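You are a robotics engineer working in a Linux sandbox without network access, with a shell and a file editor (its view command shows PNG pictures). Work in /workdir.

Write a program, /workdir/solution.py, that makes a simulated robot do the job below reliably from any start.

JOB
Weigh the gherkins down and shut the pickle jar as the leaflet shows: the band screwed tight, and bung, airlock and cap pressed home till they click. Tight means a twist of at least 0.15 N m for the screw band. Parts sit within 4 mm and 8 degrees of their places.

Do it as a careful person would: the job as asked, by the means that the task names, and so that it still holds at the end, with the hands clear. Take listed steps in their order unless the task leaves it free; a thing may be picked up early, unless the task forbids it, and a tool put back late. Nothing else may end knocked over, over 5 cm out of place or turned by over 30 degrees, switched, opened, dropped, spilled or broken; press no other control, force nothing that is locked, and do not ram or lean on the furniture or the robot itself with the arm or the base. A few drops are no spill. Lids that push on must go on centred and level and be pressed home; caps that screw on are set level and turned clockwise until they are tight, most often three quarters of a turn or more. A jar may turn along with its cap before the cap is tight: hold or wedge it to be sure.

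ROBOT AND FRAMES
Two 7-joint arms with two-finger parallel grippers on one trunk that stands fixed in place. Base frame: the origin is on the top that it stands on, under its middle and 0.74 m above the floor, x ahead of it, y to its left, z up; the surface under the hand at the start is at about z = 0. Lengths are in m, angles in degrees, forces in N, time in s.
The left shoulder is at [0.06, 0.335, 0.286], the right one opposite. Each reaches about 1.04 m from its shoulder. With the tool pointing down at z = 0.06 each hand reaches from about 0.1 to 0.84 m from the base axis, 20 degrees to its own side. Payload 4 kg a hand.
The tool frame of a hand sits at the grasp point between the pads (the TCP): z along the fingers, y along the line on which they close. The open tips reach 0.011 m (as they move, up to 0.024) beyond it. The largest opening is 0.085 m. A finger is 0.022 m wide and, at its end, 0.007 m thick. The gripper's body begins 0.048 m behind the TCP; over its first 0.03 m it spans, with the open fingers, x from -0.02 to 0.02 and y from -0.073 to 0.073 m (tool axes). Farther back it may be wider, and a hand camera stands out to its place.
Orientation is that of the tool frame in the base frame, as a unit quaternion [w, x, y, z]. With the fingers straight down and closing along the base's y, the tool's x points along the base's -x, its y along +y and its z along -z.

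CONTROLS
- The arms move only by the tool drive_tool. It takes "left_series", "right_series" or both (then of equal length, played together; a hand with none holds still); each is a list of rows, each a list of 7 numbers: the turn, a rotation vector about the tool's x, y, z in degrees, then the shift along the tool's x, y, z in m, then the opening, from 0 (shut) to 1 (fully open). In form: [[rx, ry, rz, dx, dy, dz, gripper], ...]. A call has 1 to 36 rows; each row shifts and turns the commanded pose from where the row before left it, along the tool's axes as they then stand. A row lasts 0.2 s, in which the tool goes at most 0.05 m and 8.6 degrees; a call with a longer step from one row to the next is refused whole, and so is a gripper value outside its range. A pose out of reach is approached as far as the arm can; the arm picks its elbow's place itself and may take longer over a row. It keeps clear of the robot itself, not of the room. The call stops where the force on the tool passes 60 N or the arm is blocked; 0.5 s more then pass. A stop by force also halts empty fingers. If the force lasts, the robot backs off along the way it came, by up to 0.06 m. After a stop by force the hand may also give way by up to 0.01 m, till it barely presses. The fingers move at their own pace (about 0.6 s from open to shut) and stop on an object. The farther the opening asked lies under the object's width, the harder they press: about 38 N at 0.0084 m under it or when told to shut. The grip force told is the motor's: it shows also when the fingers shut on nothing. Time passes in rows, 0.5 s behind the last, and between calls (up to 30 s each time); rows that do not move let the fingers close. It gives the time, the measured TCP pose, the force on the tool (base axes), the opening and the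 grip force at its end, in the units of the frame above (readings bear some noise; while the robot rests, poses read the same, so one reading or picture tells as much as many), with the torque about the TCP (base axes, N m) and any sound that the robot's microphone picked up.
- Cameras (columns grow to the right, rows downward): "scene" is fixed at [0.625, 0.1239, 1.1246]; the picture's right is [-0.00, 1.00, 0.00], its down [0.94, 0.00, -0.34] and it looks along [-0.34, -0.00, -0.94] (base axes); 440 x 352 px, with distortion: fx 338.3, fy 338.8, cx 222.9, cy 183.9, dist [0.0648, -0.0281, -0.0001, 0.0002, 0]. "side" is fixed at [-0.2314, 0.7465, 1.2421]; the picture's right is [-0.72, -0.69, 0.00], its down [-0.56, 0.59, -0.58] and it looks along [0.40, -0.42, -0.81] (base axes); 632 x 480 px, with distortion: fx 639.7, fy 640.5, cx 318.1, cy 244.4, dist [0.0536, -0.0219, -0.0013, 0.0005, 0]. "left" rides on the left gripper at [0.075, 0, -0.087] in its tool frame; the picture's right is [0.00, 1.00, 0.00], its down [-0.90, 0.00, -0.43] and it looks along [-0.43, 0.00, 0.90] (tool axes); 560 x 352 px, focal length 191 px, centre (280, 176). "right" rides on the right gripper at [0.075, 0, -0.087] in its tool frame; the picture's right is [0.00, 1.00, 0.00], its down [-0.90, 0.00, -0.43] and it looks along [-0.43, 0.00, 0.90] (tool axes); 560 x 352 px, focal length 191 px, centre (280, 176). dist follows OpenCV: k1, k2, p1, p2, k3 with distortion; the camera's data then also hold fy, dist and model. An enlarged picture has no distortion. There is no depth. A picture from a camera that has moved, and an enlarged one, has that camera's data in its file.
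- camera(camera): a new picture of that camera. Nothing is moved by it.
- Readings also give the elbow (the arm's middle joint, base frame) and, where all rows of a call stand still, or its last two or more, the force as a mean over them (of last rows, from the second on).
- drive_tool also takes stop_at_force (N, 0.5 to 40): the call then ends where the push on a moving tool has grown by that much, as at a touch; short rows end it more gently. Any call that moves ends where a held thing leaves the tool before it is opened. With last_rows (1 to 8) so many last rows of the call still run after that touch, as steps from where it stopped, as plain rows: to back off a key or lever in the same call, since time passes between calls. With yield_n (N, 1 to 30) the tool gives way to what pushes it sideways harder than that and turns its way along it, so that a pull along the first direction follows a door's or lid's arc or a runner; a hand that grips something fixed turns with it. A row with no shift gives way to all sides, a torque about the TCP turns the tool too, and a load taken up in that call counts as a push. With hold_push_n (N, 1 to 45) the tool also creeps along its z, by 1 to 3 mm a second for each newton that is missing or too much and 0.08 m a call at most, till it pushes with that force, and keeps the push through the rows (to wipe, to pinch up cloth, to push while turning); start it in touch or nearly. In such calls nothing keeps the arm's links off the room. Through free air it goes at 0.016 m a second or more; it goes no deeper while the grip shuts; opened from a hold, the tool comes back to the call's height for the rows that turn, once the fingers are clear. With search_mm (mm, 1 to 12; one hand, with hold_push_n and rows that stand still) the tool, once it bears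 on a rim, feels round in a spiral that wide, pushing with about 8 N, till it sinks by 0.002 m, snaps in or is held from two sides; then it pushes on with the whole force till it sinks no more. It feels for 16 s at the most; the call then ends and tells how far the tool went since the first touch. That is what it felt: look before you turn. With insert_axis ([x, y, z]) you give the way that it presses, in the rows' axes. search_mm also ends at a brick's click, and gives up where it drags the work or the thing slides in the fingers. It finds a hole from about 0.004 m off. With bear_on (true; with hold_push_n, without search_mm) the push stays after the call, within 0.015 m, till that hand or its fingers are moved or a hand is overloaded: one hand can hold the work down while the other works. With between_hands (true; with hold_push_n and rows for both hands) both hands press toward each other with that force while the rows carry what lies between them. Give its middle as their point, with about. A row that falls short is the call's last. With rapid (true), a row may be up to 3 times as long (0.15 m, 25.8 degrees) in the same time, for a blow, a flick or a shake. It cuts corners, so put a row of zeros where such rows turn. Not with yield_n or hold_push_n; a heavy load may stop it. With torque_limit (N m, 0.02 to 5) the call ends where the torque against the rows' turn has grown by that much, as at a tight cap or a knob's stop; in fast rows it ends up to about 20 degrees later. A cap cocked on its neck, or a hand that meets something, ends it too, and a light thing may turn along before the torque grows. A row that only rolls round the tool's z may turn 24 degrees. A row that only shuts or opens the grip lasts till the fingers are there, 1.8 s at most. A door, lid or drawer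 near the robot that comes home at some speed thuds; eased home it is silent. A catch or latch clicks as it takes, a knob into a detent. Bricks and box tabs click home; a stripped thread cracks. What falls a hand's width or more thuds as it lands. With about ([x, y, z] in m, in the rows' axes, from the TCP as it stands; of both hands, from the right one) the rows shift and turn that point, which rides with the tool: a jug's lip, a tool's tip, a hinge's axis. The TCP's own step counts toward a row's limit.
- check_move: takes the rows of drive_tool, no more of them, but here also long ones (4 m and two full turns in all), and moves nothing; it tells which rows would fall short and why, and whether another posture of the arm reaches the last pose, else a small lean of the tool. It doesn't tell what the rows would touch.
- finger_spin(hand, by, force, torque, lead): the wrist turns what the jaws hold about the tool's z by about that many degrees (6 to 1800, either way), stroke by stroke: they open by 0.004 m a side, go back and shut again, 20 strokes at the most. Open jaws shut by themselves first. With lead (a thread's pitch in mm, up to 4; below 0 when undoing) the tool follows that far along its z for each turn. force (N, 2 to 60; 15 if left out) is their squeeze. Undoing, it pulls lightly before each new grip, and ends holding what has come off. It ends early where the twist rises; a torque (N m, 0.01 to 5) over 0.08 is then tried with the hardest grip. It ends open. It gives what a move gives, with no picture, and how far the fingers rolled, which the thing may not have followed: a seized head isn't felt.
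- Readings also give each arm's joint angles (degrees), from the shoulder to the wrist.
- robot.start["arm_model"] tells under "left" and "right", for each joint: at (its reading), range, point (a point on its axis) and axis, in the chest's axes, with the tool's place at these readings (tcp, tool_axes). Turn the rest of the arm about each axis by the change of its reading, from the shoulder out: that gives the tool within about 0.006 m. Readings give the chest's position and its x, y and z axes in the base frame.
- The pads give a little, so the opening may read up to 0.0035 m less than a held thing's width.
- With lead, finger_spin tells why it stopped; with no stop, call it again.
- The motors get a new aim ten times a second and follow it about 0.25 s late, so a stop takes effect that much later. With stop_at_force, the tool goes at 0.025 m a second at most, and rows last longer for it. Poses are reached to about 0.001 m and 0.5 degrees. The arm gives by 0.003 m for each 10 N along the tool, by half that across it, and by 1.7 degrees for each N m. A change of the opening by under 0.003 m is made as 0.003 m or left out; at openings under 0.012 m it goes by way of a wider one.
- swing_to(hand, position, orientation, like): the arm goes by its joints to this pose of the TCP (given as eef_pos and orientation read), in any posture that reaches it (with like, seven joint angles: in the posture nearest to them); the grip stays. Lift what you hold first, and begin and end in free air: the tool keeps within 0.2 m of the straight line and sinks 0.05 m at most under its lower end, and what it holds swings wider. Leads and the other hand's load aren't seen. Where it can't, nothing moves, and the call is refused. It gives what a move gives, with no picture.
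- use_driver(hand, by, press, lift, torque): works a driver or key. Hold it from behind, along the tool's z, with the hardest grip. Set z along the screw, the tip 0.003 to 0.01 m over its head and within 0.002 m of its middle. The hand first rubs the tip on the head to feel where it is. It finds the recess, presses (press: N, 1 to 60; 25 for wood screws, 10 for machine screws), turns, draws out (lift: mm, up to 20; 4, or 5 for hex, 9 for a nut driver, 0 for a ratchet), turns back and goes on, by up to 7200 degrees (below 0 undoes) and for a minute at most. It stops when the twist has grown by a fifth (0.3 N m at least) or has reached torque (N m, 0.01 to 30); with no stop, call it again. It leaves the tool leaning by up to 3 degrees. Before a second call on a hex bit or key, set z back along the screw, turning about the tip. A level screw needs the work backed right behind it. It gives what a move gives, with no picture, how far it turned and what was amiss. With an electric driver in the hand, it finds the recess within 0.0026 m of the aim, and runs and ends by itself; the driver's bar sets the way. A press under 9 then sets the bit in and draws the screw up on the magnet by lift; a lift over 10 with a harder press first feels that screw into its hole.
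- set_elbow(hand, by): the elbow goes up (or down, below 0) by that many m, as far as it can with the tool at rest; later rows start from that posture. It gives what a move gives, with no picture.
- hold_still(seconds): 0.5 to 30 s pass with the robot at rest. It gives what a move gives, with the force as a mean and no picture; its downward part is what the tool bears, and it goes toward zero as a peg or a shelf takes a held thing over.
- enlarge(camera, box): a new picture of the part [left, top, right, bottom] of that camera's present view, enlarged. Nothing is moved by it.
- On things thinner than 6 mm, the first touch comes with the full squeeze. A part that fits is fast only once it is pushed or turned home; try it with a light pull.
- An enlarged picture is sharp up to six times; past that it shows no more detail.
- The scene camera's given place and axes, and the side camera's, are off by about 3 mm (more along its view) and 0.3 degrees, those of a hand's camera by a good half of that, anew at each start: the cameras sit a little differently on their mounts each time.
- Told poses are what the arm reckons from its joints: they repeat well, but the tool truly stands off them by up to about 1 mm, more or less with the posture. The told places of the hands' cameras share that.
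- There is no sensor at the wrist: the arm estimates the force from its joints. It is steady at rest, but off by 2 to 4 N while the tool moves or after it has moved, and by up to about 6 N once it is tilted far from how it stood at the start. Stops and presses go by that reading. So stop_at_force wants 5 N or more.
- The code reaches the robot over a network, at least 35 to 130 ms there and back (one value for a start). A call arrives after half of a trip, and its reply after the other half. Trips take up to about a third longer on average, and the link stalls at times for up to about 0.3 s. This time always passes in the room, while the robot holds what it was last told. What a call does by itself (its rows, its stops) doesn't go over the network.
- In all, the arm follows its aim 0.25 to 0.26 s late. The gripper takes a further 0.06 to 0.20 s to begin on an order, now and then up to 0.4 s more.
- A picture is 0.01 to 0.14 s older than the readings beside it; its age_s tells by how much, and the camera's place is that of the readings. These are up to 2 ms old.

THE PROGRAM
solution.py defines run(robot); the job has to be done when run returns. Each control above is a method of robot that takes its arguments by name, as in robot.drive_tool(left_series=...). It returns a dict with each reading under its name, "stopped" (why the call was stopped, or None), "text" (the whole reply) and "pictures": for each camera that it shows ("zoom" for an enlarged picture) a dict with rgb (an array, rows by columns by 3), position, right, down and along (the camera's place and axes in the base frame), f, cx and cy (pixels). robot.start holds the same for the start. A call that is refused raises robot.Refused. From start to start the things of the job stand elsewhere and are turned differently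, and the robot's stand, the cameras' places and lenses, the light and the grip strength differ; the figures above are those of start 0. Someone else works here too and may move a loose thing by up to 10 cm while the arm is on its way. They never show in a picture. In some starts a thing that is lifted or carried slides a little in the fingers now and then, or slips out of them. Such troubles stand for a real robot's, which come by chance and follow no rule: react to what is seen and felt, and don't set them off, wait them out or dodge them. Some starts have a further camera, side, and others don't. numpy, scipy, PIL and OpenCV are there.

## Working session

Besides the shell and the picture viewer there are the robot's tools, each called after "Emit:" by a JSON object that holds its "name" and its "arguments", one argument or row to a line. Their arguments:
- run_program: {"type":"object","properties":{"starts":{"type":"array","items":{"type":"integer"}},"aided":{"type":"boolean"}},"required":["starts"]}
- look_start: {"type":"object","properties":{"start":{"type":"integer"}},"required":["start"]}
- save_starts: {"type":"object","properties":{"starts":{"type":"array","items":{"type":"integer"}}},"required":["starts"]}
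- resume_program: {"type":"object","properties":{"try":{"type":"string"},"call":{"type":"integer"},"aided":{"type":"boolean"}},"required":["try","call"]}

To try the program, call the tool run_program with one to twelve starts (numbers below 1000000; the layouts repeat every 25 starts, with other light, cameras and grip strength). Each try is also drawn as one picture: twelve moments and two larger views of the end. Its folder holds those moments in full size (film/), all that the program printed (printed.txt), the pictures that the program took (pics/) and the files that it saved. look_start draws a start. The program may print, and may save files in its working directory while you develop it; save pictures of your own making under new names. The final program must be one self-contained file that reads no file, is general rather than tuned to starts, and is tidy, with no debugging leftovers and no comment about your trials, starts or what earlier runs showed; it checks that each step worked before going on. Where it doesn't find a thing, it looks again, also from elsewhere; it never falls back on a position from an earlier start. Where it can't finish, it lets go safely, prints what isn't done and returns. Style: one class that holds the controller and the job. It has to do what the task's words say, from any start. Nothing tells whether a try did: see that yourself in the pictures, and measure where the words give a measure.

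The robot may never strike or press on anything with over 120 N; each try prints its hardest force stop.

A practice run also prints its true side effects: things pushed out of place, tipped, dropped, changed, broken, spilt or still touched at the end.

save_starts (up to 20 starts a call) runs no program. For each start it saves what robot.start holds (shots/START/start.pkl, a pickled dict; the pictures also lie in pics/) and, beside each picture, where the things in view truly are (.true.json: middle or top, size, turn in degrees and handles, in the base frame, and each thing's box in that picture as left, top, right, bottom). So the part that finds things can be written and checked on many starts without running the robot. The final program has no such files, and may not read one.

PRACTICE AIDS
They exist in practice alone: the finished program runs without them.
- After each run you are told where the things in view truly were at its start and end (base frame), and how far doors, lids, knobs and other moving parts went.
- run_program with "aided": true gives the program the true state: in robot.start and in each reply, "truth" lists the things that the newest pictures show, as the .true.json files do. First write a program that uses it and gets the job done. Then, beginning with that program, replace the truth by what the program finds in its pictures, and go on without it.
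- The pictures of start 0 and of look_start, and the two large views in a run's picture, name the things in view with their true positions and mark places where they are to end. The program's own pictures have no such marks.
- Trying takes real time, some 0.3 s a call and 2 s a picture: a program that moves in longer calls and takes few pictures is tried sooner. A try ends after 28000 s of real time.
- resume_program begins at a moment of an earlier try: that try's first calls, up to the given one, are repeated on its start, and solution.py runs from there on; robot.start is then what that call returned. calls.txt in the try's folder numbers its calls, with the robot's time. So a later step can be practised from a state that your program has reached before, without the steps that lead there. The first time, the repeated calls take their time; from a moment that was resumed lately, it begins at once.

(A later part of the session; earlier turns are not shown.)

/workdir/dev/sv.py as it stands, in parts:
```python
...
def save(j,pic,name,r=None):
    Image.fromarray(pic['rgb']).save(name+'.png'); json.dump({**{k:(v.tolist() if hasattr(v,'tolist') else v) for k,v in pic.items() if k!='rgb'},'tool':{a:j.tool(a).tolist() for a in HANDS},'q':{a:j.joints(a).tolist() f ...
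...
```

Emit:
{"name": "run_program", "arguments": {
  "starts": [20,21,22,23,24,45,46,47,48,49,103,106],
  "aided": false
}}

```text
start 20: the program ran to its end; ended at 795 s after 522 calls; force stops 0; side effects: none; picture: runs/070_start20/film.png
truly, at the start (base frame, m): pressing grid middle [0.222, 0.144, 0.018], turned -106.0 degrees; marble weight middle [0.527, 0.189, 0.016], turned -24.0 degrees; marble weight middle [0.362, 0.378, 0.016], turned 60.0 degrees; rubber seal middle [0.238, -0.218, 0.009], turned -36.0 degrees; jar lid middle [0.458, -0.155, 0.013], turned -88.0 degrees; airlock float middle [0.252, 0.249, 0.022], turned -126.0 degrees; screw band middle [0.321, -0.418, 0.023], turned -12.0 degrees; rubber bung middle [0.345, 0.131, 0.011], turned 80.0 degrees; airlock cup middle [0.487, 0.002, 0.018], turned 147.0 degrees; airlock cap middle [0.254, 0.346, 0.012], turned 104.0 degrees; pickle jar middle [0.34, 0.0, 0.088], turned -90.0 degrees; leaflet middle [0.649, -0.111, 0.133], turned -89.0 degrees; airlock holder middle [0.43, 0.17, 0.01], turned -90.0 degrees; seal holder middle [0.268, -0.182, 0.006], turned -44.0 degrees
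truly, at the end (base frame, m): pressing grid middle [0.341, 0.0, 0.144], turned -136.0 degrees; marble weight middle [0.342, 0.03, 0.146], turned 89.0 degrees; marble weight middle [0.341, -0.028, 0.146], turned -91.0 degrees; rubber seal middle [0.34, 0.001, 0.174], turned -68.0 degrees; jar lid middle [0.34, 0.0, 0.18], turned -73.0 degrees; airlock float middle [0.34, 0.0, 0.235], turned -66.0 degrees; screw band middle [0.34, 0.0, 0.181], turned -10.0 degrees; rubber bung middle [0.34, 0.0, 0.191], turned -79.0 degrees; airlock cup middle [0.34, 0.0, 0.217], turned -163.0 degrees; airlock cap middle [0.34, 0.0, 0.251], turned 134.0 degrees
The gherkins are weighed down and the jar is shut.

start 21: the program ran to its end; ended at 821 s after 523 calls; force stops 0; side effects: none; picture: runs/070_start21/film.png
truly, at the start (base frame, m): pressing grid middle [0.282, 0.185, 0.018], turned -4.0 degrees; marble weight middle [0.555, 0.384, 0.016], turned 89.0 degrees; marble weight middle [0.504, 0.313, 0.016], turned -110.0 degrees; rubber seal middle [0.219, -0.184, 0.009], turned -2.0 degrees; jar lid middle [0.455, -0.145, 0.013], turned -90.0 degrees; airlock float middle [0.235, 0.072, 0.022], turned -101.0 degrees; screw band middle [0.298, -0.384, 0.023], turned 89.0 degrees; rubber bung middle [0.512, 0.044, 0.011], turned 152.0 degrees; airlock cup middle [0.422, 0.48, 0.018], turned 122.0 degrees; airlock cap middle [0.361, 0.387, 0.012], turned 3.0 degrees; pickle jar middle [0.34, 0.0, 0.088], turned -90.0 degrees; leaflet middle [0.659, -0.06, 0.133], turned -93.0 degrees; airlock holder middle [0.43, 0.17, 0.01], turned -90.0 degrees; seal holder middle [0.276, -0.173, 0.006], turned -55.0 degrees
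truly, at the end (base frame, m): pressing grid middle [0.34, 0.0, 0.144], turned -34.0 degrees; marble weight middle [0.341, -0.026, 0.146], turned -89.0 degrees; marble weight middle [0.34, 0.029, 0.146], turned 91.0 degrees; rubber seal middle [0.34, 0.0, 0.174], turned 59.0 degrees; jar lid middle [0.339, 0.001, 0.18], turned -75.0 degrees; airlock float middle [0.339, 0.002, 0.235], turned -159.0 degrees; screw band middle [0.34, 0.001, 0.181], turned 170.0 degrees; rubber bung middle [0.339, 0.001, 0.191], turned 106.0 degrees; airlock cup middle [0.339, 0.001, 0.217], turned 44.0 degrees; airlock cap middle [0.339, 0.001, 0.251], turned -57.0 degrees
The gherkins are weighed down and the jar is shut.

start 22: the program ran to its end; ended at 847 s after 546 calls; force stops 0; side effects: none; picture: runs/070_start22/film.png
truly, at the start (base frame, m): pressing grid middle [0.193, 0.155, 0.018], turned -34.0 degrees; marble weight middle [0.312, 0.273, 0.016], turned 155.0 degrees; marble weight middle [0.349, 0.408, 0.016], turned 99.0 degrees; rubber seal middle [0.249, -0.261, 0.009], turned -178.0 degrees; jar lid middle [0.499, -0.18, 0.013], turned 154.0 degrees; airlock float middle [0.492, 0.043, 0.022], turned -10.0 degrees; screw band middle [0.366, -0.421, 0.023], turned 86.0 degrees; rubber bung middle [0.529, 0.101, 0.011], turned 115.0 degrees; airlock cup middle [0.472, 0.289, 0.018], turned 48.0 degrees; airlock cap middle [0.312, 0.154, 0.012], turned 143.0 degrees; pickle jar middle [0.34, 0.0, 0.088], turned -90.0 degrees; airlock holder middle [0.43, 0.17, 0.01], turned -90.0 degrees; leaflet middle [0.713, -0.002, 0.133], turned -89.0 degrees; seal holder middle [0.285, -0.17, 0.006], turned -45.0 degrees
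truly, at the end (base frame, m): pressing grid middle [0.343, 0.006, 0.144], turned -71.0 degrees; marble weight middle [0.339, -0.022, 0.146], turned -97.0 degrees; marble weight middle [0.346, 0.034, 0.146], turned 83.0 degrees; rubber seal middle [0.343, 0.008, 0.174], turned -174.0 degrees; jar lid middle [0.343, 0.007, 0.18], turned 178.0 degrees; airlock float middle [0.343, 0.008, 0.235], turned -26.0 degrees; screw band middle [0.343, 0.007, 0.181], turned -14.0 degrees; rubber bung middle [0.343, 0.007, 0.192], turned 83.0 degrees; airlock cup middle [0.343, 0.007, 0.217], turned 35.0 degrees; airlock cap middle [0.343, 0.007, 0.251], turned 67.0 degrees
The gherkins are weighed down and the jar is shut.

start 23: the program ran to its end; ended at 837 s after 564 calls; force stops 0; side effects: none; picture: runs/070_start23/film.png
truly, at the start (base frame, m): pressing grid middle [0.278, 0.215, 0.018], turned 178.0 degrees; marble weight middle [0.246, 0.489, 0.016], turned 109.0 degrees; marble weight middle [0.272, 0.352, 0.016], turned 81.0 degrees; rubber seal middle [0.177, -0.179, 0.009], turned 27.0 degrees; jar lid middle [0.413, -0.133, 0.013], turned -98.0 degrees; airlock float middle [0.497, 0.248, 0.022], turned -132.0 degrees; screw band middle [0.434, -0.353, 0.023], turned 67.0 degrees; rubber bung middle [0.442, 0.101, 0.011], turned -36.0 degrees; airlock cup middle [0.158, 0.263, 0.018], turned -21.0 degrees; airlock cap middle [0.382, 0.339, 0.012], turned -44.0 degrees; pickle jar middle [0.29, 0.05, 0.088], turned -90.0 degrees; airlock holder middle [0.38, 0.22, 0.01], turned -90.0 degrees; seal holder middle [0.158, -0.124, 0.006], turned -38.0 degrees; leaflet middle [0.647, 0.154, 0.133], turned -87.0 degrees
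truly, at the end (base frame, m): pressing grid middle [0.29, 0.05, 0.144], turned 150.0 degrees; marble weight middle [0.292, 0.078, 0.146], turned 89.0 degrees; marble weight middle [0.29, 0.024, 0.146], turned -91.0 degrees; rubber seal middle [0.29, 0.051, 0.174], turned 101.0 degrees; jar lid middle [0.29, 0.05, 0.18], turned -69.0 degrees; airlock float middle [0.29, 0.05, 0.235], turned -163.0 degrees; screw band middle [0.29, 0.051, 0.181], turned -131.0 degrees; rubber bung middle [0.29, 0.05, 0.191], turned -67.0 degrees; airlock cup middle [0.29, 0.05, 0.217], turned -46.0 degrees; airlock cap middle [0.29, 0.05, 0.251], turned -89.0 degrees
The gherkins are weighed down and the jar is shut.

start 24: the program ran to its end; ended at 815 s after 534 calls; force stops 0; side effects: none; picture: runs/070_start24/film.png
truly, at the start (base frame, m): pressing grid middle [0.321, 0.148, 0.018], turned 93.0 degrees; marble weight middle [0.515, 0.101, 0.016], turned -36.0 degrees; marble weight middle [0.447, 0.417, 0.016], turned 8.0 degrees; rubber seal middle [0.184, -0.115, 0.012], turned -91.0 degrees; jar lid middle [0.478, -0.16, 0.013], turned -82.0 degrees; airlock float middle [0.185, 0.097, 0.022], turned 179.0 degrees; screw band middle [0.437, -0.435, 0.023], turned 171.0 degrees; rubber bung middle [0.204, 0.207, 0.011], turned 17.0 degrees; airlock cup middle [0.119, 0.154, 0.018], turned 170.0 degrees; airlock cap middle [0.222, 0.31, 0.012], turned -107.0 degrees; pickle jar middle [0.34, 0.0, 0.088], turned -90.0 degrees; airlock holder middle [0.43, 0.17, 0.01], turned -90.0 degrees; leaflet middle [0.708, 0.04, 0.133], turned -89.0 degrees; seal holder middle [0.159, -0.058, 0.006], turned -21.0 degrees
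truly, at the end (base frame, m): pressing grid middle [0.342, 0.001, 0.144], turned 78.0 degrees; marble weight middle [0.343, -0.027, 0.146], turned -89.0 degrees; marble weight middle [0.341, 0.031, 0.146], turned 91.0 degrees; rubber seal middle [0.341, 0.001, 0.174], turned -32.0 degrees; jar lid middle [0.341, 0.001, 0.18], turned -68.0 degrees; airlock float middle [0.342, 0.001, 0.235], turned 148.0 degrees; screw band middle [0.341, 0.001, 0.181], turned 169.0 degrees; rubber bung middle [0.341, 0.001, 0.191], turned -74.0 degrees; airlock cup middle [0.341, 0.001, 0.217], turned 84.0 degrees; airlock cap middle [0.342, 0.001, 0.251], turned -62.0 degrees
The gherkins are weighed down and the jar is shut.

start 45: the program ran to its end; ended at 782 s after 526 calls; force stops 0; side effects: none; picture: runs/070_start45/film.png
truly, at the start (base frame, m): pressing grid middle [0.222, 0.144, 0.018], turned -106.0 degrees; marble weight middle [0.527, 0.189, 0.016], turned -24.0 degrees; marble weight middle [0.362, 0.378, 0.016], turned 60.0 degrees; rubber seal middle [0.238, -0.218, 0.009], turned -36.0 degrees; jar lid middle [0.458, -0.155, 0.013], turned -88.0 degrees; airlock float middle [0.252, 0.249, 0.022], turned -126.0 degrees; screw band middle [0.321, -0.418, 0.023], turned -12.0 degrees; rubber bung middle [0.345, 0.131, 0.011], turned 80.0 degrees; airlock cup middle [0.487, 0.002, 0.018], turned 147.0 degrees; airlock cap middle [0.254, 0.346, 0.012], turned 104.0 degrees; airlock holder middle [0.43, 0.17, 0.01], turned -90.0 degrees; pickle jar middle [0.34, 0.0, 0.088], turned -90.0 degrees; leaflet middle [0.649, -0.111, 0.133], turned -89.0 degrees; seal holder middle [0.268, -0.182, 0.006], turned -44.0 degrees
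truly, at the end (base frame, m): pressing grid middle [0.342, -0.001, 0.144], turned -136.0 degrees; marble weight middle [0.341, 0.027, 0.146], turned 89.0 degrees; marble weight middle [0.34, -0.028, 0.146], turned -91.0 degrees; rubber seal middle [0.34, 0.0, 0.174], turned -35.0 degrees; jar lid middle [0.34, 0.0, 0.18], turned -73.0 degrees; airlock float middle [0.341, 0.0, 0.235], turned -67.0 degrees; screw band middle [0.34, 0.0, 0.181], turned -10.0 degrees; rubber bung middle [0.34, 0.0, 0.191], turned 19.0 degrees; airlock cup middle [0.34, 0.0, 0.217], turned -165.0 degrees; airlock cap middle [0.34, 0.0, 0.252], turned 134.0 degrees
The gherkins are weighed down and the jar is shut.

start 46: the program ran to its end; ended at 798 s after 539 calls; force stops 0; side effects: none; picture: runs/070_start46/film.png
truly, at the start (base frame, m): pressing grid middle [0.282, 0.185, 0.018], turned -4.0 degrees; marble weight middle [0.555, 0.384, 0.016], turned 89.0 degrees; marble weight middle [0.504, 0.313, 0.016], turned -110.0 degrees; rubber seal middle [0.219, -0.184, 0.009], turned -2.0 degrees; jar lid middle [0.455, -0.145, 0.013], turned -90.0 degrees; airlock float middle [0.235, 0.072, 0.022], turned -101.0 degrees; screw band middle [0.298, -0.384, 0.023], turned 89.0 degrees; rubber bung middle [0.512, 0.044, 0.011], turned 152.0 degrees; airlock cup middle [0.422, 0.48, 0.018], turned 122.0 degrees; airlock cap middle [0.361, 0.387, 0.012], turned 3.0 degrees; airlock holder middle [0.43, 0.17, 0.01], turned -90.0 degrees; pickle jar middle [0.34, 0.0, 0.088], turned -90.0 degrees; seal holder middle [0.276, -0.173, 0.006], turned -55.0 degrees; leaflet middle [0.659, -0.06, 0.133], turned -93.0 degrees
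truly, at the end (base frame, m): pressing grid middle [0.341, 0.0, 0.144], turned -33.0 degrees; marble weight middle [0.341, 0.029, 0.146], turned 91.0 degrees; marble weight middle [0.342, -0.026, 0.146], turned -89.0 degrees; rubber seal middle [0.341, 0.0, 0.174], turned 74.0 degrees; jar lid middle [0.341, 0.0, 0.18], turned -69.0 degrees; airlock float middle [0.341, 0.0, 0.235], turned -159.0 degrees; screw band middle [0.341, 0.001, 0.181], turned 171.0 degrees; rubber bung middle [0.341, 0.0, 0.191], turned 109.0 degrees; airlock cup middle [0.341, 0.0, 0.217], turned -75.0 degrees; airlock cap middle [0.341, 0.0, 0.251], turned -59.0 degrees
The gherkins are weighed down and the jar is shut.

start 47: the program ran to its end; ended at 803 s after 506 calls; force stops 0; side effects: none; picture: runs/070_start47/film.png
truly, at the start (base frame, m): pressing grid middle [0.193, 0.155, 0.018], turned -34.0 degrees; marble weight middle [0.312, 0.273, 0.016], turned 155.0 degrees; marble weight middle [0.349, 0.409, 0.016], turned 99.0 degrees; rubber seal middle [0.249, -0.261, 0.009], turned -178.0 degrees; jar lid middle [0.5, -0.18, 0.013], turned 154.0 degrees; airlock float middle [0.492, 0.043, 0.022], turned -10.0 degrees; screw band middle [0.367, -0.421, 0.023], turned 86.0 degrees; rubber bung middle [0.529, 0.102, 0.011], turned 115.0 degrees; airlock cup middle [0.472, 0.289, 0.018], turned 48.0 degrees; airlock cap middle [0.312, 0.155, 0.012], turned 143.0 degrees; pickle jar middle [0.34, 0.0, 0.088], turned -90.0 degrees; seal holder middle [0.285, -0.17, 0.006], turned -45.0 degrees; airlock holder middle [0.43, 0.17, 0.01], turned -90.0 degrees; leaflet middle [0.713, -0.001, 0.133], turned -89.0 degrees
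truly, at the end (base frame, m): pressing grid middle [0.339, 0.004, 0.144], turned -67.0 degrees; marble weight middle [0.337, -0.024, 0.146], turned -93.0 degrees; marble weight middle [0.339, 0.031, 0.146], turned 86.0 degrees; rubber seal middle [0.338, 0.004, 0.174], turned 176.0 degrees; jar lid middle [0.337, 0.003, 0.18], turned -179.0 degrees; airlock float middle [0.338, 0.003, 0.235], turned -26.0 degrees; screw band middle [0.338, 0.004, 0.181], turned 46.0 degrees; rubber bung middle [0.337, 0.003, 0.191], turned 97.0 degrees; airlock cup middle [0.337, 0.003, 0.217], turned 28.0 degrees; airlock cap middle [0.338, 0.003, 0.252], turned 83.0 degrees
The gherkins are weighed down and the jar is shut.

start 48: the program ran to its end; ended at 980 s after 630 calls; force stops 0; side effects: none; picture: runs/070_start48/film.png
truly, at the start (base frame, m): pressing grid middle [0.278, 0.215, 0.018], turned 178.0 degrees; marble weight middle [0.246, 0.489, 0.016], turned 109.0 degrees; marble weight middle [0.272, 0.352, 0.016], turned 81.0 degrees; rubber seal middle [0.177, -0.179, 0.009], turned 27.0 degrees; jar lid middle [0.413, -0.133, 0.013], turned -98.0 degrees; airlock float middle [0.497, 0.248, 0.022], turned -132.0 degrees; screw band middle [0.434, -0.353, 0.023], turned 67.0 degrees; rubber bung middle [0.442, 0.101, 0.011], turned -36.0 degrees; airlock cup middle [0.158, 0.263, 0.018], turned -21.0 degrees; airlock cap middle [0.382, 0.339, 0.012], turned -44.0 degrees; pickle jar middle [0.29, 0.05, 0.088], turned -90.0 degrees; airlock holder middle [0.38, 0.22, 0.01], turned -90.0 degrees; leaflet middle [0.647, 0.154, 0.133], turned -87.0 degrees; seal holder middle [0.158, -0.124, 0.006], turned -38.0 degrees
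truly, at the end (base frame, m): pressing grid middle [0.29, 0.049, 0.144], turned 131.0 degrees; marble weight middle [0.291, 0.077, 0.146], turned 88.0 degrees; marble weight middle [0.288, 0.022, 0.146], turned -93.0 degrees; rubber seal middle [0.288, 0.049, 0.174], turned -135.0 degrees; jar lid middle [0.288, 0.05, 0.18], turned -70.0 degrees; airlock float middle [0.288, 0.05, 0.235], turned -163.0 degrees; screw band middle [0.289, 0.05, 0.181], turned -133.0 degrees; rubber bung middle [0.288, 0.05, 0.192], turned -67.0 degrees; airlock cup middle [0.288, 0.05, 0.217], turned -32.0 degrees; airlock cap middle [0.289, 0.05, 0.251], turned -89.0 degrees
The gherkins are weighed down and the jar is shut.

start 49: the program ran to its end; ended at 824 s after 551 calls; force stops 0; side effects: none; picture: runs/070_start49/film.png
truly, at the start (base frame, m): pressing grid middle [0.321, 0.148, 0.018], turned 93.0 degrees; marble weight middle [0.515, 0.101, 0.016], turned -36.0 degrees; marble weight middle [0.447, 0.417, 0.016], turned 8.0 degrees; rubber seal middle [0.184, -0.115, 0.012], turned -91.0 degrees; jar lid middle [0.478, -0.16, 0.013], turned -82.0 degrees; airlock float middle [0.185, 0.097, 0.022], turned 179.0 degrees; screw band middle [0.437, -0.435, 0.023], turned 171.0 degrees; rubber bung middle [0.204, 0.207, 0.011], turned 17.0 degrees; airlock cup middle [0.119, 0.154, 0.018], turned 170.0 degrees; airlock cap middle [0.222, 0.31, 0.012], turned -107.0 degrees; airlock holder middle [0.43, 0.17, 0.01], turned -90.0 degrees; pickle jar middle [0.34, 0.0, 0.088], turned -90.0 degrees; leaflet middle [0.708, 0.04, 0.133], turned -89.0 degrees; seal holder middle [0.159, -0.058, 0.006], turned -21.0 degrees
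truly, at the end (base frame, m): pressing grid middle [0.339, 0.001, 0.144], turned 63.0 degrees; marble weight middle [0.339, -0.026, 0.146], turned -89.0 degrees; marble weight middle [0.338, 0.029, 0.146], turned 90.0 degrees; rubber seal middle [0.342, 0.002, 0.174], turned -32.0 degrees; jar lid middle [0.341, 0.003, 0.18], turned -68.0 degrees; airlock float middle [0.339, 0.003, 0.235], turned 148.0 degrees; screw band middle [0.341, 0.002, 0.181], turned 169.0 degrees; rubber bung middle [0.341, 0.003, 0.191], turned -76.0 degrees; airlock cup middle [0.341, 0.003, 0.217], turned 86.0 degrees; airlock cap middle [0.341, 0.003, 0.251], turned -137.0 degrees
The gherkins are weighed down and the jar is shut.

start 103: the program ran to its end; ended at 784 s after 530 calls; force stops 0; side effects: none; picture: runs/070_start103/film.png
truly, at the start (base frame, m): pressing grid middle [0.279, -0.133, 0.018], turned 32.0 degrees; marble weight middle [0.508, 0.204, 0.016], turned 80.0 degrees; marble weight middle [0.237, 0.264, 0.016], turned -57.0 degrees; rubber seal middle [0.828, 0.007, 0.002], turned 34.0 degrees; jar lid middle [0.688, 0.178, 0.013], turned 3.0 degrees; airlock float middle [0.215, -0.022, 0.022], turned 169.0 degrees; screw band middle [0.875, 0.228, 0.023], turned -61.0 degrees; rubber bung middle [0.123, 0.015, 0.011], turned -56.0 degrees; airlock cup middle [0.491, -0.137, 0.018], turned -32.0 degrees; airlock cap middle [0.128, -0.115, 0.012], turned -64.0 degrees; pickle jar middle [0.5, 0.04, 0.088], turned 0.0 degrees; airlock holder middle [0.33, 0.13, 0.01], turned 0.0 degrees; leaflet middle [0.541, 0.392, 0.133], turned -4.0 degrees
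truly, at the end (base frame, m): pressing grid middle [0.503, 0.042, 0.144], turned 29.0 degrees; marble weight middle [0.531, 0.04, 0.146], turned -3.0 degrees; marble weight middle [0.476, 0.043, 0.146], turned 177.0 degrees; rubber seal middle [0.502, 0.042, 0.174], turned 1.0 degrees; jar lid middle [0.502, 0.041, 0.18], turned -15.0 degrees; airlock float middle [0.502, 0.041, 0.235], turned -159.0 degrees; screw band middle [0.502, 0.042, 0.181], turned -146.0 degrees; rubber bung middle [0.502, 0.041, 0.191], turned -112.0 degrees; airlock cup middle [0.502, 0.041, 0.217], turned -59.0 degrees; airlock cap middle [0.502, 0.041, 0.251], turned -18.0 degrees
The gherkins are weighed down and the jar is shut.

start 106: the program ran to its end; ended at 829 s after 548 calls; force stops 0; side effects: none; picture: runs/070_start106/film.png
truly, at the start (base frame, m): pressing grid middle [0.299, -0.199, 0.018], turned -163.0 degrees; marble weight middle [0.167, 0.002, 0.016], turned -100.0 degrees; marble weight middle [0.214, 0.146, 0.016], turned -18.0 degrees; rubber seal middle [0.78, -0.129, 0.002], turned 132.0 degrees; jar lid middle [0.67, 0.19, 0.013], turned 160.0 degrees; airlock float middle [0.198, -0.222, 0.022], turned -32.0 degrees; screw band middle [0.884, 0.219, 0.023], turned -177.0 degrees; rubber bung middle [0.33, 0.237, 0.011], turned 91.0 degrees; airlock cup middle [0.279, -0.018, 0.018], turned 132.0 degrees; airlock cap middle [0.429, -0.145, 0.012], turned -103.0 degrees; pickle jar middle [0.5, 0.04, 0.088], turned 0.0 degrees; airlock holder middle [0.33, 0.13, 0.01], turned 0.0 degrees; leaflet middle [0.444, 0.394, 0.133], turned 1.0 degrees
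truly, at the end (base frame, m): pressing grid middle [0.509, 0.042, 0.144], turned -155.0 degrees; marble weight middle [0.538, 0.039, 0.146], turned -7.0 degrees; marble weight middle [0.481, 0.045, 0.146], turned 173.0 degrees; rubber seal middle [0.507, 0.042, 0.174], turned -167.0 degrees; jar lid middle [0.508, 0.042, 0.18], turned 144.0 degrees; airlock float middle [0.507, 0.043, 0.235], turned 10.0 degrees; screw band middle [0.508, 0.042, 0.181], turned 135.0 degrees; rubber bung middle [0.508, 0.042, 0.191], turned 61.0 degrees; airlock cup middle [0.508, 0.042, 0.217], turned -151.0 degrees; airlock cap middle [0.507, 0.042, 0.251], turned -90.0 degrees
The gherkins are weighed down and the jar is shut.
```

```bash
cd /workdir && ls runs/070_start48 && cat runs/070_start48/printed.txt && wc -l runs/070_start48/calls.txt && sed -n 1,8p runs/070_start48/calls.txt | cut -c1-260; grep -n -i "click\|snap\|thud\|pop" runs/070_start48/calls.txt | cut -c1-260 | head -30
```

```text
calls.txt
film
film.png
pics
printed.txt
solution.py
The gherkins are weighed down and the jar is shut.
630 runs/070_start48/calls.txt
1 7.2 s swing_to
2 7.9 s drive_tool
3 15.5 s swing_to
4 16.3 s drive_tool
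5 19.6 s swing_to
6 20.6 s hold_still
7 20.7 s enlarge
8 20.8 s enlarge
```

View /workdir/runs/070_start48/film.png

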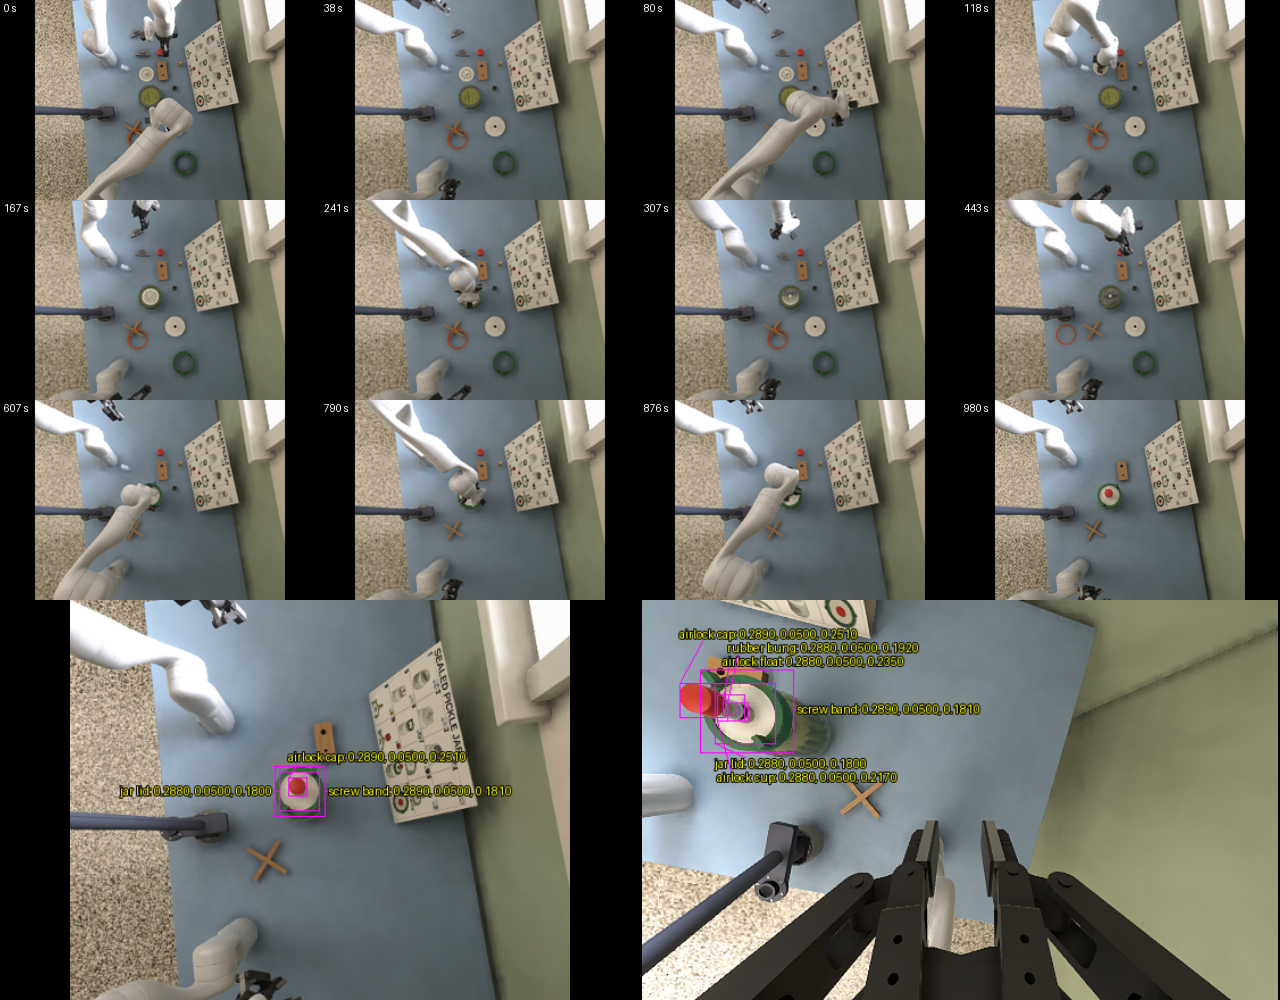

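```bash
cd /workdir && grep -n "def " src/e_job.py | head -120; grep -n -i "TIGHT\|torque" src/*.py | head -50
```

```text
8:    def __init__(self, robot):
25:    def call(self, control, **arguments):
34:    def lose(self):
41:    def tool(self, hand):
46:    def joints(self, hand):
49:    def force(self, hand):
52:    def drive(self, hand, steps, **options):
58:    def move(self, hand, goal, pace=0.02, **options):
62:    def grip(self, hand, opening):
67:    def settle(self, hand, goal):
75:    def feel(self, hand, goal, force=6):
86:    def swing(self, hand, joints, splits=3):
104:    def obstacles(self, ignore=None):
109:    def clearance(self, hand, opening=None, ignore=None, loaded=True, fingers=True, other_arm=PARKED):
131:        def gaps(joints):
135:            def column(axis, radius, top):
152:    def route(self, hand, goal, room):
159:        def passable(joints):
163:        def span(a, b):
183:    def reach(self, hand, joints):
191:    def park(self, hand):
197:    def travel(self, hand, goal):
202:    def easiest(self, hand, tools, costs=0.0, gap=0.004, **options):
218:    def own_model(self, hand):
223:    def load_model(self, hand, fuller=0.045):
232:    def enlarge(self, hand, box):
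236:    def hand_camera(self, hand):
239:    def zoom(self, hand, points, margin):
249:    def past_cup(self, view):
253:    def wide_views(self, hand):
258:    def calibrate(self, hand):
269:    def survey_views(self, stations, calibrating=False):
280:    def look_at(self, hand, target, radius, tools, distances, slant_cost=0.15):
305:    def candidates(self, views, name, rests, middle=(0.5, 0.0), half=(0.56, 0.64), pitch=0.002, floor=0.0):
314:        def possible(pose):
322:    def survey(self):
344:    def search(self, name, doubted=()):
356:        def odds(pose):
373:    def search_jar(self, name):
386:    def watch(self, place, radius, distances):
396:    def leaning_fits(self, views, name, middle, floor):
405:    def measure(self, hand, name):
412:        def fitted(guess):
430:    def measure_hold(self):
451:    def landmarks(self):
458:    def sight(self, view, doubt):
476:    def sight_jar(self, hand, tool):
498:    def seats(self, name):
508:    def over_seat(self, name, pose):
511:    def seat_choices(self, hand, name, hold, width):
519:    def grasp_choices(self, name, pose):
542:    def plan(self, name, choices):
553:    def pick(self, name):
589:    def make_room(self, name):
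597:    def nudges(self, name):
613:    def nudge(self, name):
634:    def close_on(self, hand, goal, width, soft=False):
646:    def take(self, hand, name, goal, width):
658:    def let_go(self, room):
670:    def free_places(self, rest):
683:    def set_down(self, pose):
697:    def put_aside(self, for_regrasp):
713:    def foot(self):
717:    def push_down(self, hand, **how):
721:    def lower(self, name):
729:            def tool_at(height):
750:    def inspect(self, hand, name, expected):
767:    def sits(self, name, pose):
777:    def ease_off(self, hand):
782:    def latched(self, name):
786:    def press(self, hand, name):
820:    def finish(self, hand, name, left):
840:    def recover(self, name):
852:    def try_part(self, name):
861:    def fit_part(self, name):
871:    def plan_stroke(self):
888:    def twist(self, hand, most, lightly, running):
898:        def torque():
920:    def follow_band(self, pose):
926:    def stroke(self, lightly, running):
942:    def tighten(self):
960:    def work(self):
972:    def unload(self):
982:    def run(self):
992:def run(robot):
src/c_parts.py:122:# The band's thread: its lead, the height under which the band is down, and the rise in twist that means tight.
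src/c_parts.py:123:BAND_LEAD, BAND_DOWN, TIGHT_TWIST = 0.006, 0.161, 0.45
src/e_job.py:889:        """Turns the held band clockwise along its thread; gives the angle and whether it became tight.
src/e_job.py:892:        the torques that the band takes while it runs free. Once the torque rises or the hand is held back, short
src/e_job.py:898:        def torque():
src/e_job.py:900:            return np.cross(arm, self.force(hand))[2] + self.readings[hand + "_wrist_torque"][2]
src/e_job.py:903:        running.append(torque())
src/e_job.py:905:        while (turned < most or rises) and (len(rises) < 2 or sum(rises) < 2 * TIGHT_TWIST):
src/e_job.py:911:            rise = torque() - np.median(running[-25:]) if free else TIGHT_TWIST
src/e_job.py:913:            rises = [*rises, rise] if held_back or rise >= TIGHT_TWIST * (0.55 if rises else 1) else []
src/e_job.py:914:            running += [] if rises else [torque()]
src/e_job.py:927:        """Takes a lug, turns the band and lets go; gives the hand, the angle and whether the band became tight."""
src/e_job.py:934:        angle, tight = self.twist(hand, min(most, 120) if lightly else most, lightly, running)
src/e_job.py:940:        return hand, angle, tight and not lightly
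src/e_job.py:942:    def tighten(self):
src/e_job.py:946:            hand, angle, tight = self.stroke(turned < 80, running)
src/e_job.py:954:            if tight and pose[2, 3] < BAND_DOWN and lean(pose) < 3:
src/e_job.py:956:        raise RuntimeError("the band could not be screwed tight")
src/e_job.py:969:                self.tighten()
```

```bash
cd /workdir && sed -n 25,40p src/e_job.py; sed -n 553,588p src/e_job.py; sed -n 683,712p src/e_job.py; sed -n 777,992p src/e_job.py
```

```text
    def call(self, control, **arguments):
        reply = getattr(self.robot, control)(**arguments)
        self.readings.update(reply)
        heard = [row for row in reply["text"].splitlines() if row.startswith("heard")]
        self.clicks += sum(row.count("snap") + row.count("click") - row.count("pop") for row in heard)
        if self.held and "left the tool" in (reply["stopped"] or ""):
            self.lose()
        return reply

    def lose(self):
        """Notes where the part has slipped out of the hand, and breaks off what was being done with it."""
        held, self.held = self.held, None
        self.loose[held.name] = self.tool(held.hand) @ held.pose
        self.dropped.add(held.name)
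        raise InterruptedError(f"the {held.name} slipped out of the hand")

    def pick(self, name):
        """Takes a loose part after a close look; tells whether the grasp lets it be fitted."""
        grasps, doubted, barred, seen, misses = GRASPS[kind_of(name)], [], [], False, 0
        for _ in range(24):
            if name not in self.loose:
                self.search(name, doubted)
            choices = [choice for choice in self.grasp_choices(name, self.loose[name]) if choice[1:] not in barred]
            if (misses or not choices) and self.over_seat(name, self.loose[name]):
                raise InterruptedError(f"the {name} could not be taken off the jar")
            if not choices or misses == 4:
                if misses < 4 and self.make_room(name):
                    misses += 1
                else:
                    doubted.append(self.loose[name])
                    self.search(name, doubted)
                    misses = 0
                barred, seen = [], False
                continue
            plan = self.plan(name, choices)
            _, hand, grasp = plan or choices[0]
            goal = self.loose[name] @ grasps.tool[grasp]
            offset = between(self.tool(hand), goal @ shift(z=-STAND_OFF))
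            near = seen and np.linalg.norm(offset[:3]) < 0.04 and np.linalg.norm(offset[3:]) < 35
            self.grip(hand, grasps.width[grasp] + GRASP_ROOM if near else FULL_OPENING)
            if not self.travel(hand, goal @ shift(z=-STAND_OFF)):
                barred.append((hand, grasp))
            elif not near:
                seen = self.measure(hand, name)
                misses = misses if seen else 4
            elif self.take(hand, name, goal, grasps.width[grasp]):
                return plan is not None
            else:
                barred.append((hand, grasp))
                seen, misses = False, misses + 1
        raise RuntimeError(f"the {name} could not be picked up")

    def set_down(self, pose):
        """Lays the held part down in a pose; tells whether it got there."""
        hand, name = self.held.hand, self.held.name
        goal = pose @ np.linalg.inv(self.held.pose)
        if not self.travel(hand, shift(z=0.05) @ goal):
            return False
        if self.feel(hand, shift(z=-0.002) @ goal) > 0.009:
            self.move(hand, shift(z=0.05) @ goal)
            self.measure_hold()
            return False
        self.let_go(0.02 if name == "cup" else GRASP_ROOM)
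        self.loose[name] = pose
        return True

    def put_aside(self, for_regrasp):
        """Lays the part on a free spot, for a regrasp on one that it can be fitted from; else back where it was."""
        name = self.held.name
        for rest, _, _ in RESTS[kind_of(name)]:
            if lying(rest) and kind_of(name) != "weight":
                rest = min(rest @ spins(72), key=lambda pose: (pose @ np.linalg.inv(self.held.pose))[2, 2])
            poses = self.free_places(rest)[:80:4]
            plans = [self.plan(name, self.grasp_choices(name, pose)) if for_regrasp else (0,) for pose in poses]
            if any(self.set_down(poses[index]) for _, index in sorted(
                    (plan[0], index) for index, plan in enumerate(plans) if plan)):
                return
        if not self.set_down(self.held.taken @ self.held.pose):
            raise RuntimeError(f"there is no free place for the {name}")

    # ------------------------------------------------------------ fitting

    def ease_off(self, hand):
        """Takes up the arm's give after a push from above."""
        up = 0.2 * MM * max(self.force(hand)[2], 0) * self.tool(hand)[2, :3]
        self.drive(hand, [[*up, 0, 0, 0]] * 2)

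    def latched(self, name):
        """Whether a push fit and all those under it have clicked home."""
        return self.clicks > list(PUSH_FITS).index(name)

    def press(self, hand, name):
        """Presses a push fit with the finger tips, and turns it a little while it will not click.

        Tells whether it has clicked and is felt at its proper height.
        """
        face, opening, height, width = PUSH_FITS[name]
        seats = self.seats(name)
        tools = seats @ shift(z=face) @ TOOL_DOWN @ shift(z=-tip_reach(opening))
        order, _ = self.easiest(hand, np.stack([shift(z=0.02) @ tools, tools, tools @ rot(2, 30)], 1),
                                opening=opening, fingers=False)
        if not len(order) or not self.travel(hand, shift(z=0.025) @ tools[order[0]]):
            return False
        goal = tools[order[0]]
        for attempt in range(13):
            if attempt:
                self.grip(hand, width + GRASP_ROOM)
                if not self.close_on(hand, seats[order[0]] @ pinch(shift(z=height), width, 0), width, name == "bung"):
                    break
                self.move(hand, self.tool(hand) @ rot(2, 30))
                self.grip(hand, width + 0.012)
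                self.move(hand, shift(z=0.025) @ goal)
            self.grip(hand, opening)
            self.move(hand, shift(z=0.016) @ goal, stop_at_force=8)
            on_top = 0.0005 < self.feel(hand, shift(z=-0.004) @ goal) < 0.017
            for push in PUSHES:
                if on_top and (push == PUSHES[0] or not self.latched(name)):
                    self.drive(hand, np.zeros((8, 6)), hold_push_n=push)
            self.ease_off(hand)
            down = abs(self.tool(hand)[2, 3] - goal[2, 3]) < 0.003
            self.move(hand, shift(z=0.025) @ goal, 0.01)
            if self.latched(name) or not on_top:
                return on_top and down
        return False

    def finish(self, hand, name, left):
        """Presses a part that was left on the jar home, or looks how it lies; tells whether it is in its place."""
        seat = SEATS[kind_of(name)]
        expected = shift(*left[:2, 3], seat.home) @ rot(2, heading(left[:, 0]))
        self.loose[name] = shift(z=seat.landed - seat.home) @ expected
        if name in PUSH_FITS and self.press(hand, name):
            pose = self.seats(name)[0]
        else:
            pose = self.inspect(hand, name, expected)
            if pose is None:
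                self.dropped.add(name)
                self.search(name)
                return False
            if (name in PUSH_FITS and not self.latched(name)) or not self.sits(name, pose):
                self.loose[name] = pose
                return False
        del self.loose[name]
        self.built[name] = shift(*pose[:2, 3], seat.home) @ rot(2, heading(pose[:, 0]))
        return True

    def recover(self, name):
        """Finds a part again that has slipped out of the hand; tells whether it has fallen into its place."""
        fallen = self.loose.pop(name)
        hand = min(HANDS, key=lambda side: np.linalg.norm(self.tool(side)[:3, 3] - fallen[:3, 3]))
        if self.tool(hand)[2, 3] < 0.07 or apart(fallen, self.built["jar"]) < 0.1:
            self.move(hand, shift(z=0.06) @ self.tool(hand), stop_at_force=10)
        if not self.over_seat(name, fallen):
            self.loose[name] = shift(*fallen[:2, 3])
            self.search(name)
            fallen = self.loose[name]
        return self.over_seat(name, fallen) and self.finish(hand, name, fallen)

    def try_part(self, name):
        """Picks a part up, sets it in its seat and checks it; tells whether it is in its place."""
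        if not self.pick(name) or not self.lower(name):
            self.put_aside(for_regrasp=True)
            return False
        hand = self.held.hand
        left = self.let_go(RELEASE_ROOM.get(kind_of(name), 0.012))
        return self.finish(hand, name, left)

    def fit_part(self, name):
        for _ in range(8):
            try:
                if self.try_part(name):
                    return
            except InterruptedError:
                if self.recover(name):
                    return
        raise RuntimeError(f"the {name} would not go into its place")

    def plan_stroke(self):
        """The hand, the grasp on a lug and the angle of the longest clockwise stroke of the band."""
        grasps = [spin @ pinch(shift(0.062, 0, 0.03) @ flip, 0.012, 0) for spin in spins(2) for flip in spins(2)]
        strokes = []
        for hand in HANDS:
            gaps = self.clearance(hand, opening=0.03, fingers=False)
            for grasp in grasps:
                tools = self.built["band"] @ rot(2, -np.arange(-10, 240, 10)) @ grasp
                joints = arm_joints(hand, tools)
                able = (joint_room(joints) > 3) & (gaps(joints) > 0.01)
                able &= joint_room(arm_joints(hand, shift(z=STAND_OFF) @ tools)) > 0
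                able[1:] &= np.abs(np.diff(joints, axis=0)).max(1) < 60
                angle = 10 * np.argmin(np.r_[able, False]) - 20
                moving = np.abs(self.joints(hand) - PARKED)[:6].max() > 3
                strokes.append((angle + 100 * moving * (angle > 60), angle, hand, grasp))
        return max(strokes, key=itemgetter(0))[1:]

    def twist(self, hand, most, lightly, running):
        """Turns the held band clockwise along its thread; gives the angle and whether it became tight.

        Unless lightly, the hand bears down on the band, which holds the jar fast on the table. running gathers
        the torques that the band takes while it runs free. Once the torque rises or the hand is held back, short
        steps have to bear that out.
        """
        centre, start = self.built["band"][:3, 3], self.tool(hand)
        bearing = {} if lightly else {"hold_push_n": 30}

        def torque():
            arm = self.tool(hand)[:3, 3] - centre
            return np.cross(arm, self.force(hand))[2] + self.readings[hand + "_wrist_torque"][2]

        self.drive(hand, np.zeros((8 if bearing else 1, 6)), **bearing)
        running.append(torque())
        turned, rises = 0, []
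        while (turned < most or rises) and (len(rises) < 2 or sum(rises) < 2 * TIGHT_TWIST):
            angle, before = 2 if rises else 8 if lightly else 5, self.tool(hand)
            sink = BAND_LEAD * angle / 720 * lightly
            step = between(start, shift(z=-sink) @ swivel(centre, -angle / 2) @ start)
            free = self.drive(hand, [step, step], **bearing)
            turned += angle
            rise = torque() - np.median(running[-25:]) if free else TIGHT_TWIST
            held_back = not rises and apart(before, self.tool(hand)) < 1.4 * np.linalg.norm(step[:3])
            rises = [*rises, rise] if held_back or rise >= TIGHT_TWIST * (0.55 if rises else 1) else []
            running += [] if rises else [torque()]
        self.ease_off(hand)
        if rises:
            self.move(hand, swivel(centre, 1.5) @ self.tool(hand))
        return (heading(start[:, 1]) - heading(self.tool(hand)[:, 1]) + 20) % 360 - 20, len(rises) > 0

    def follow_band(self, pose):
        """Notes where the band is, and moves the jar along with it."""
        drift = shift(*(pose - self.built["band"])[:2, 3])
        self.built = {name: drift @ place for name, place in self.built.items()}
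        self.built["band"] = shift(*pose[:3, 3]) @ rot(2, heading(pose[:, 0]))

    def stroke(self, lightly, running):
        """Takes a lug, turns the band and lets go; gives the hand, the angle and whether the band became tight."""
        most, hand, grasp = self.plan_stroke()
        if most < 20 or not self.travel(hand, shift(z=0.05) @ self.built["band"] @ grasp):
            raise RuntimeError("the band's lugs are out of reach")
        self.grip(hand, 0.026)
        if not self.close_on(hand, self.built["band"] @ grasp, 0.012):
            return hand, 0, False
        angle, tight = self.twist(hand, min(most, 120) if lightly else most, lightly, running)
        centre = (self.tool(hand) @ np.linalg.inv(grasp))[:2, 3]
        height = self.built["band"][2, 3] - BAND_LEAD * angle / 360
        self.follow_band(shift(*centre, height) @ rot(2, heading(self.built["band"][:, 0]) - angle))
        self.grip(hand, 0.024)
        self.move(hand, shift(z=0.05) @ self.tool(hand), 0.01)
        return hand, angle, tight and not lightly

    def tighten(self):
        """Screws the band down stroke by stroke until the twist rises, and checks that it has sunk."""
        turned, running = 0, []
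        for _ in range(14):
            hand, angle, tight = self.stroke(turned < 80, running)
            turned += angle
            pose = self.inspect(hand, "band", self.built["band"])
            if pose is None:
                self.sight_jar(hand, self.tool(hand))
                pose = self.inspect(hand, "band", self.built["band"])
            pose = self.built["band"] if pose is None else pose
            self.follow_band(pose)
            if tight and pose[2, 3] < BAND_DOWN and lean(pose) < 3:
                return
        raise RuntimeError("the band could not be screwed tight")

    # ------------------------------------------------------------ the whole job

    def work(self):
        for hand in HANDS:
            if not self.swing(hand, PARKED):
                self.park(hand)
            self.grip(hand, FULL_OPENING)
        self.survey()
        for name in STEPS:
            self.fit_part(name)
            if name == "band":
                self.tighten()
            self.done.append(name)

    def unload(self):
        """Lays down what is still held; failing that, lowers it till it touches and lets go there."""
        if not self.held:
            return
        try:
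            self.put_aside(for_regrasp=False)
        except (RuntimeError, self.robot.Refused):
            self.feel(self.held.hand, shift(z=-max(self.foot(), 0) - 0.02) @ self.tool(self.held.hand))
            self.let_go(GRASP_ROOM)

    def run(self):
        for task in (self.work, self.unload, *(partial(self.park, hand) for hand in HANDS)):
            try:
                task()
            except (RuntimeError, InterruptedError, self.robot.Refused) as trouble:
                print("Stopped:", trouble)
        left = [name for name in STEPS if name not in self.done]
        print("Not done: " + ", ".join(left) if left else "The gherkins are weighed down and the jar is shut.")


def run(robot):
```

```bash
cd /workdir && awk '$2>300 && $2<520' runs/070_start48/calls.txt | awk '{printf "%s:%s:%s  ", $1,$2,$4} END{print ""}' | fold -w 200; ls runs/070_start48/pics | grep png | tr '\n' ' ' | fold -w 200; echo; for s in 20 21 22 23 24 45 46 47 48 49 103 106; do echo $s $(ls runs/070_start$s/pics | grep -c png) $(wc -l < runs/070_start$s/calls.txt); done
```

```text
168:307.1:drive_tool  169:309.8:swing_to  170:312.7:swing_to  171:315.5:swing_to  172:316.5:hold_still  173:316.6:enlarge  174:335.7:drive_tool  175:336.5:swing_to  176:338.9:drive_tool  177:342.6:dri
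ve_tool  178:344.1:drive_tool  179:345.2:drive_tool  180:346.3:hold_still  181:346.3:enlarge  182:354.1:swing_to  183:355.2:hold_still  184:355.2:enlarge  185:357.3:swing_to  186:358.3:hold_still  187
:358.4:enlarge  188:359.7:drive_tool  189:360.6:drive_tool  190:361.4:drive_tool  191:362.1:drive_tool  192:362.9:drive_tool  193:368.8:drive_tool  194:370.1:drive_tool  195:371.4:drive_tool  196:372.
3:drive_tool  197:374.1:drive_tool  198:375.2:drive_tool  199:376.5:swing_to  200:377.6:hold_still  201:377.6:enlarge  202:379.1:drive_tool  203:383.2:swing_to  204:385.8:swing_to  205:388.2:swing_to 
 206:389.2:hold_still  207:389.3:enlarge  208:391.2:drive_tool  209:392.5:swing_to  210:394.8:drive_tool  211:398.6:drive_tool  212:399.7:drive_tool  213:400.9:drive_tool  214:401.9:hold_still  215:40
2.0:enlarge  216:403.1:swing_to  217:406.1:swing_to  218:407.6:drive_tool  219:409.1:swing_to  220:410.2:hold_still  221:410.2:enlarge  222:411.0:drive_tool  223:412.3:swing_to  224:413.4:hold_still  
225:413.4:enlarge  226:419.0:swing_to  227:419.7:drive_tool  228:424.5:swing_to  229:425.6:hold_still  230:425.6:enlarge  231:425.7:enlarge  232:429.6:swing_to  233:433.6:swing_to  234:434.7:hold_stil
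l  235:434.7:enlarge  236:434.8:enlarge  237:438.9:swing_to  238:440.0:hold_still  239:440.1:enlarge  240:440.1:enlarge  241:443.0:swing_to  242:444.1:hold_still  243:444.1:enlarge  244:444.2:enlarge 
 245:446.3:swing_to  246:447.3:hold_still  247:447.4:enlarge  248:447.4:enlarge  249:450.2:swing_to  250:453.1:swing_to  251:454.1:hold_still  252:454.2:enlarge  253:454.3:enlarge  254:458.4:swing_to 
 255:459.5:hold_still  256:459.6:enlarge  257:459.6:enlarge  258:462.5:swing_to  259:463.6:hold_still  260:463.6:enlarge  261:463.7:enlarge  262:465.9:swing_to  263:467.0:hold_still  264:467.0:enlarge
  265:467.1:enlarge  266:469.5:drive_tool  267:472.2:swing_to  268:474.9:swing_to  269:477.7:swing_to  270:478.7:hold_still  271:478.8:enlarge  272:483.3:drive_tool  273:484.1:swing_to  274:486.4:driv
e_tool  275:490.0:drive_tool  276:491.1:drive_tool  277:492.3:drive_tool  278:493.3:hold_still  279:493.4:enlarge  280:496.1:swing_to  281:497.8:swing_to  282:498.9:hold_still  283:498.9:enlarge  284:
500.7:swing_to  285:501.8:hold_still  286:501.8:enlarge  287:503.0:drive_tool  288:504.0:drive_tool  289:504.7:drive_tool  290:505.5:drive_tool  291:506.2:drive_tool  292:508.0:drive_tool  293:509.1:d
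rive_tool  294:510.4:drive_tool  295:511.9:drive_tool  296:513.6:drive_tool  297:515.0:drive_tool  298:516.2:swing_to  299:517.3:hold_still  300:517.4:enlarge  301:518.6:drive_tool  
000_left.png 000_right.png 000_scene.png 000_side.png 010_zoom.png 011_zoom.png 013_zoom.png 014_zoom.png 018_zoom.png 019_zoom.png 023_zoom.png 024_zoom.png 027_zoom.png 028_zoom.png 033_zoom.png 034
_zoom.png 037_zoom.png 038_zoom.png 042_zoom.png 043_zoom.png 046_zoom.png 047_zoom.png 051_zoom.png 052_zoom.png 059_zoom.png 073_zoom.png 078_zoom.png 087_zoom.png 092_zoom.png 097_zoom.png 110_zoom
.png 115_zoom.png 120_zoom.png 129_zoom.png 144_zoom.png 153_zoom.png 157_zoom.png 160_zoom.png 174_zoom.png 181_zoom.png 189_zoom.png 197_zoom.png 198_zoom.png 205_zoom.png 214_zoom.png 218_zoom.png 
221_zoom.png 236_zoom.png 242_zoom.png 251_zoom.png 257_zoom.png 261_zoom.png 267_zoom.png 268_zoom.png 272_zoom.png 273_zoom.png 276_zoom.png 277_zoom.png 281_zoom.png 282_zoom.png 285_zoom.png 286_z
oom.png 290_zoom.png 291_zoom.png 294_zoom.png 295_zoom.png 298_zoom.png 299_zoom.png 303_zoom.png 304_zoom.png 310_zoom.png 319_zoom.png 323_zoom.png 326_zoom.png 340_zoom.png 346_zoom.png 354_zoom.p
ng 358_zoom.png 363_zoom.png 377_zoom.png 382_zoom.png 391_zoom.png 395_zoom.png 398_zoom.png 413_zoom.png 442_zoom.png 501_zoom.png 523_zoom.png 528_zoom.png 536_zoom.png 540_zoom.png 543_zoom.png 57
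0_zoom.png 579_zoom.png 583_zoom.png 587_zoom.png 614_zoom.png 622_zoom.png 626_zoom.png 630_zoom.png 642_zoom.png 647_zoom.png 655_zoom.png 659_zoom.png 663_zoom.png 
20 74 522
21 74 523
22 78 546
23 81 564
24 74 534
45 77 526
46 78 539
47 74 506
48 105 630
49 76 551
103 74 530
106 80 548
```

```bash
cd /workdir && python - <<'E'
from PIL import Image, ImageDraw
names=[189,197,198,205,214,218,221,236,242,251,257,261,267,268,272,273]
W,H=320,240
m=Image.new('RGB',(W*4,H*4))
for i,n in enumerate(names):
    im=Image.open(f'runs/070_start48/pics/{n:03d}_zoom.png').convert('RGB'); im.thumbnail((W,H))
    ImageDraw.Draw(im).text((3,3),str(n),fill=(255,255,0))
    m.paste(im,((i%4)*W,(i//4)*H))
m.save('tmp/m48.png')
E
ls runs/070_start48/film; cat runs/070_start48/pics/236_zoom.json | head -c 600
```

```text
00_0s.png
01_38s.png
02_80s.png
03_118s.png
04_167s.png
05_241s.png
06_307s.png
07_443s.png
08_607s.png
09_790s.png
10_876s.png
11_980s.png
{"position": [0.2869, 0.0246, 0.3303], "right": [-0.9998, 0.0224, -0.0041], "down": [0.0197, 0.9425, 0.3334], "along": [0.0113, 0.3333, -0.9428], "f": 353.5, "cx": 279.1, "cy": 270.3, "age_s": 0.024}
```

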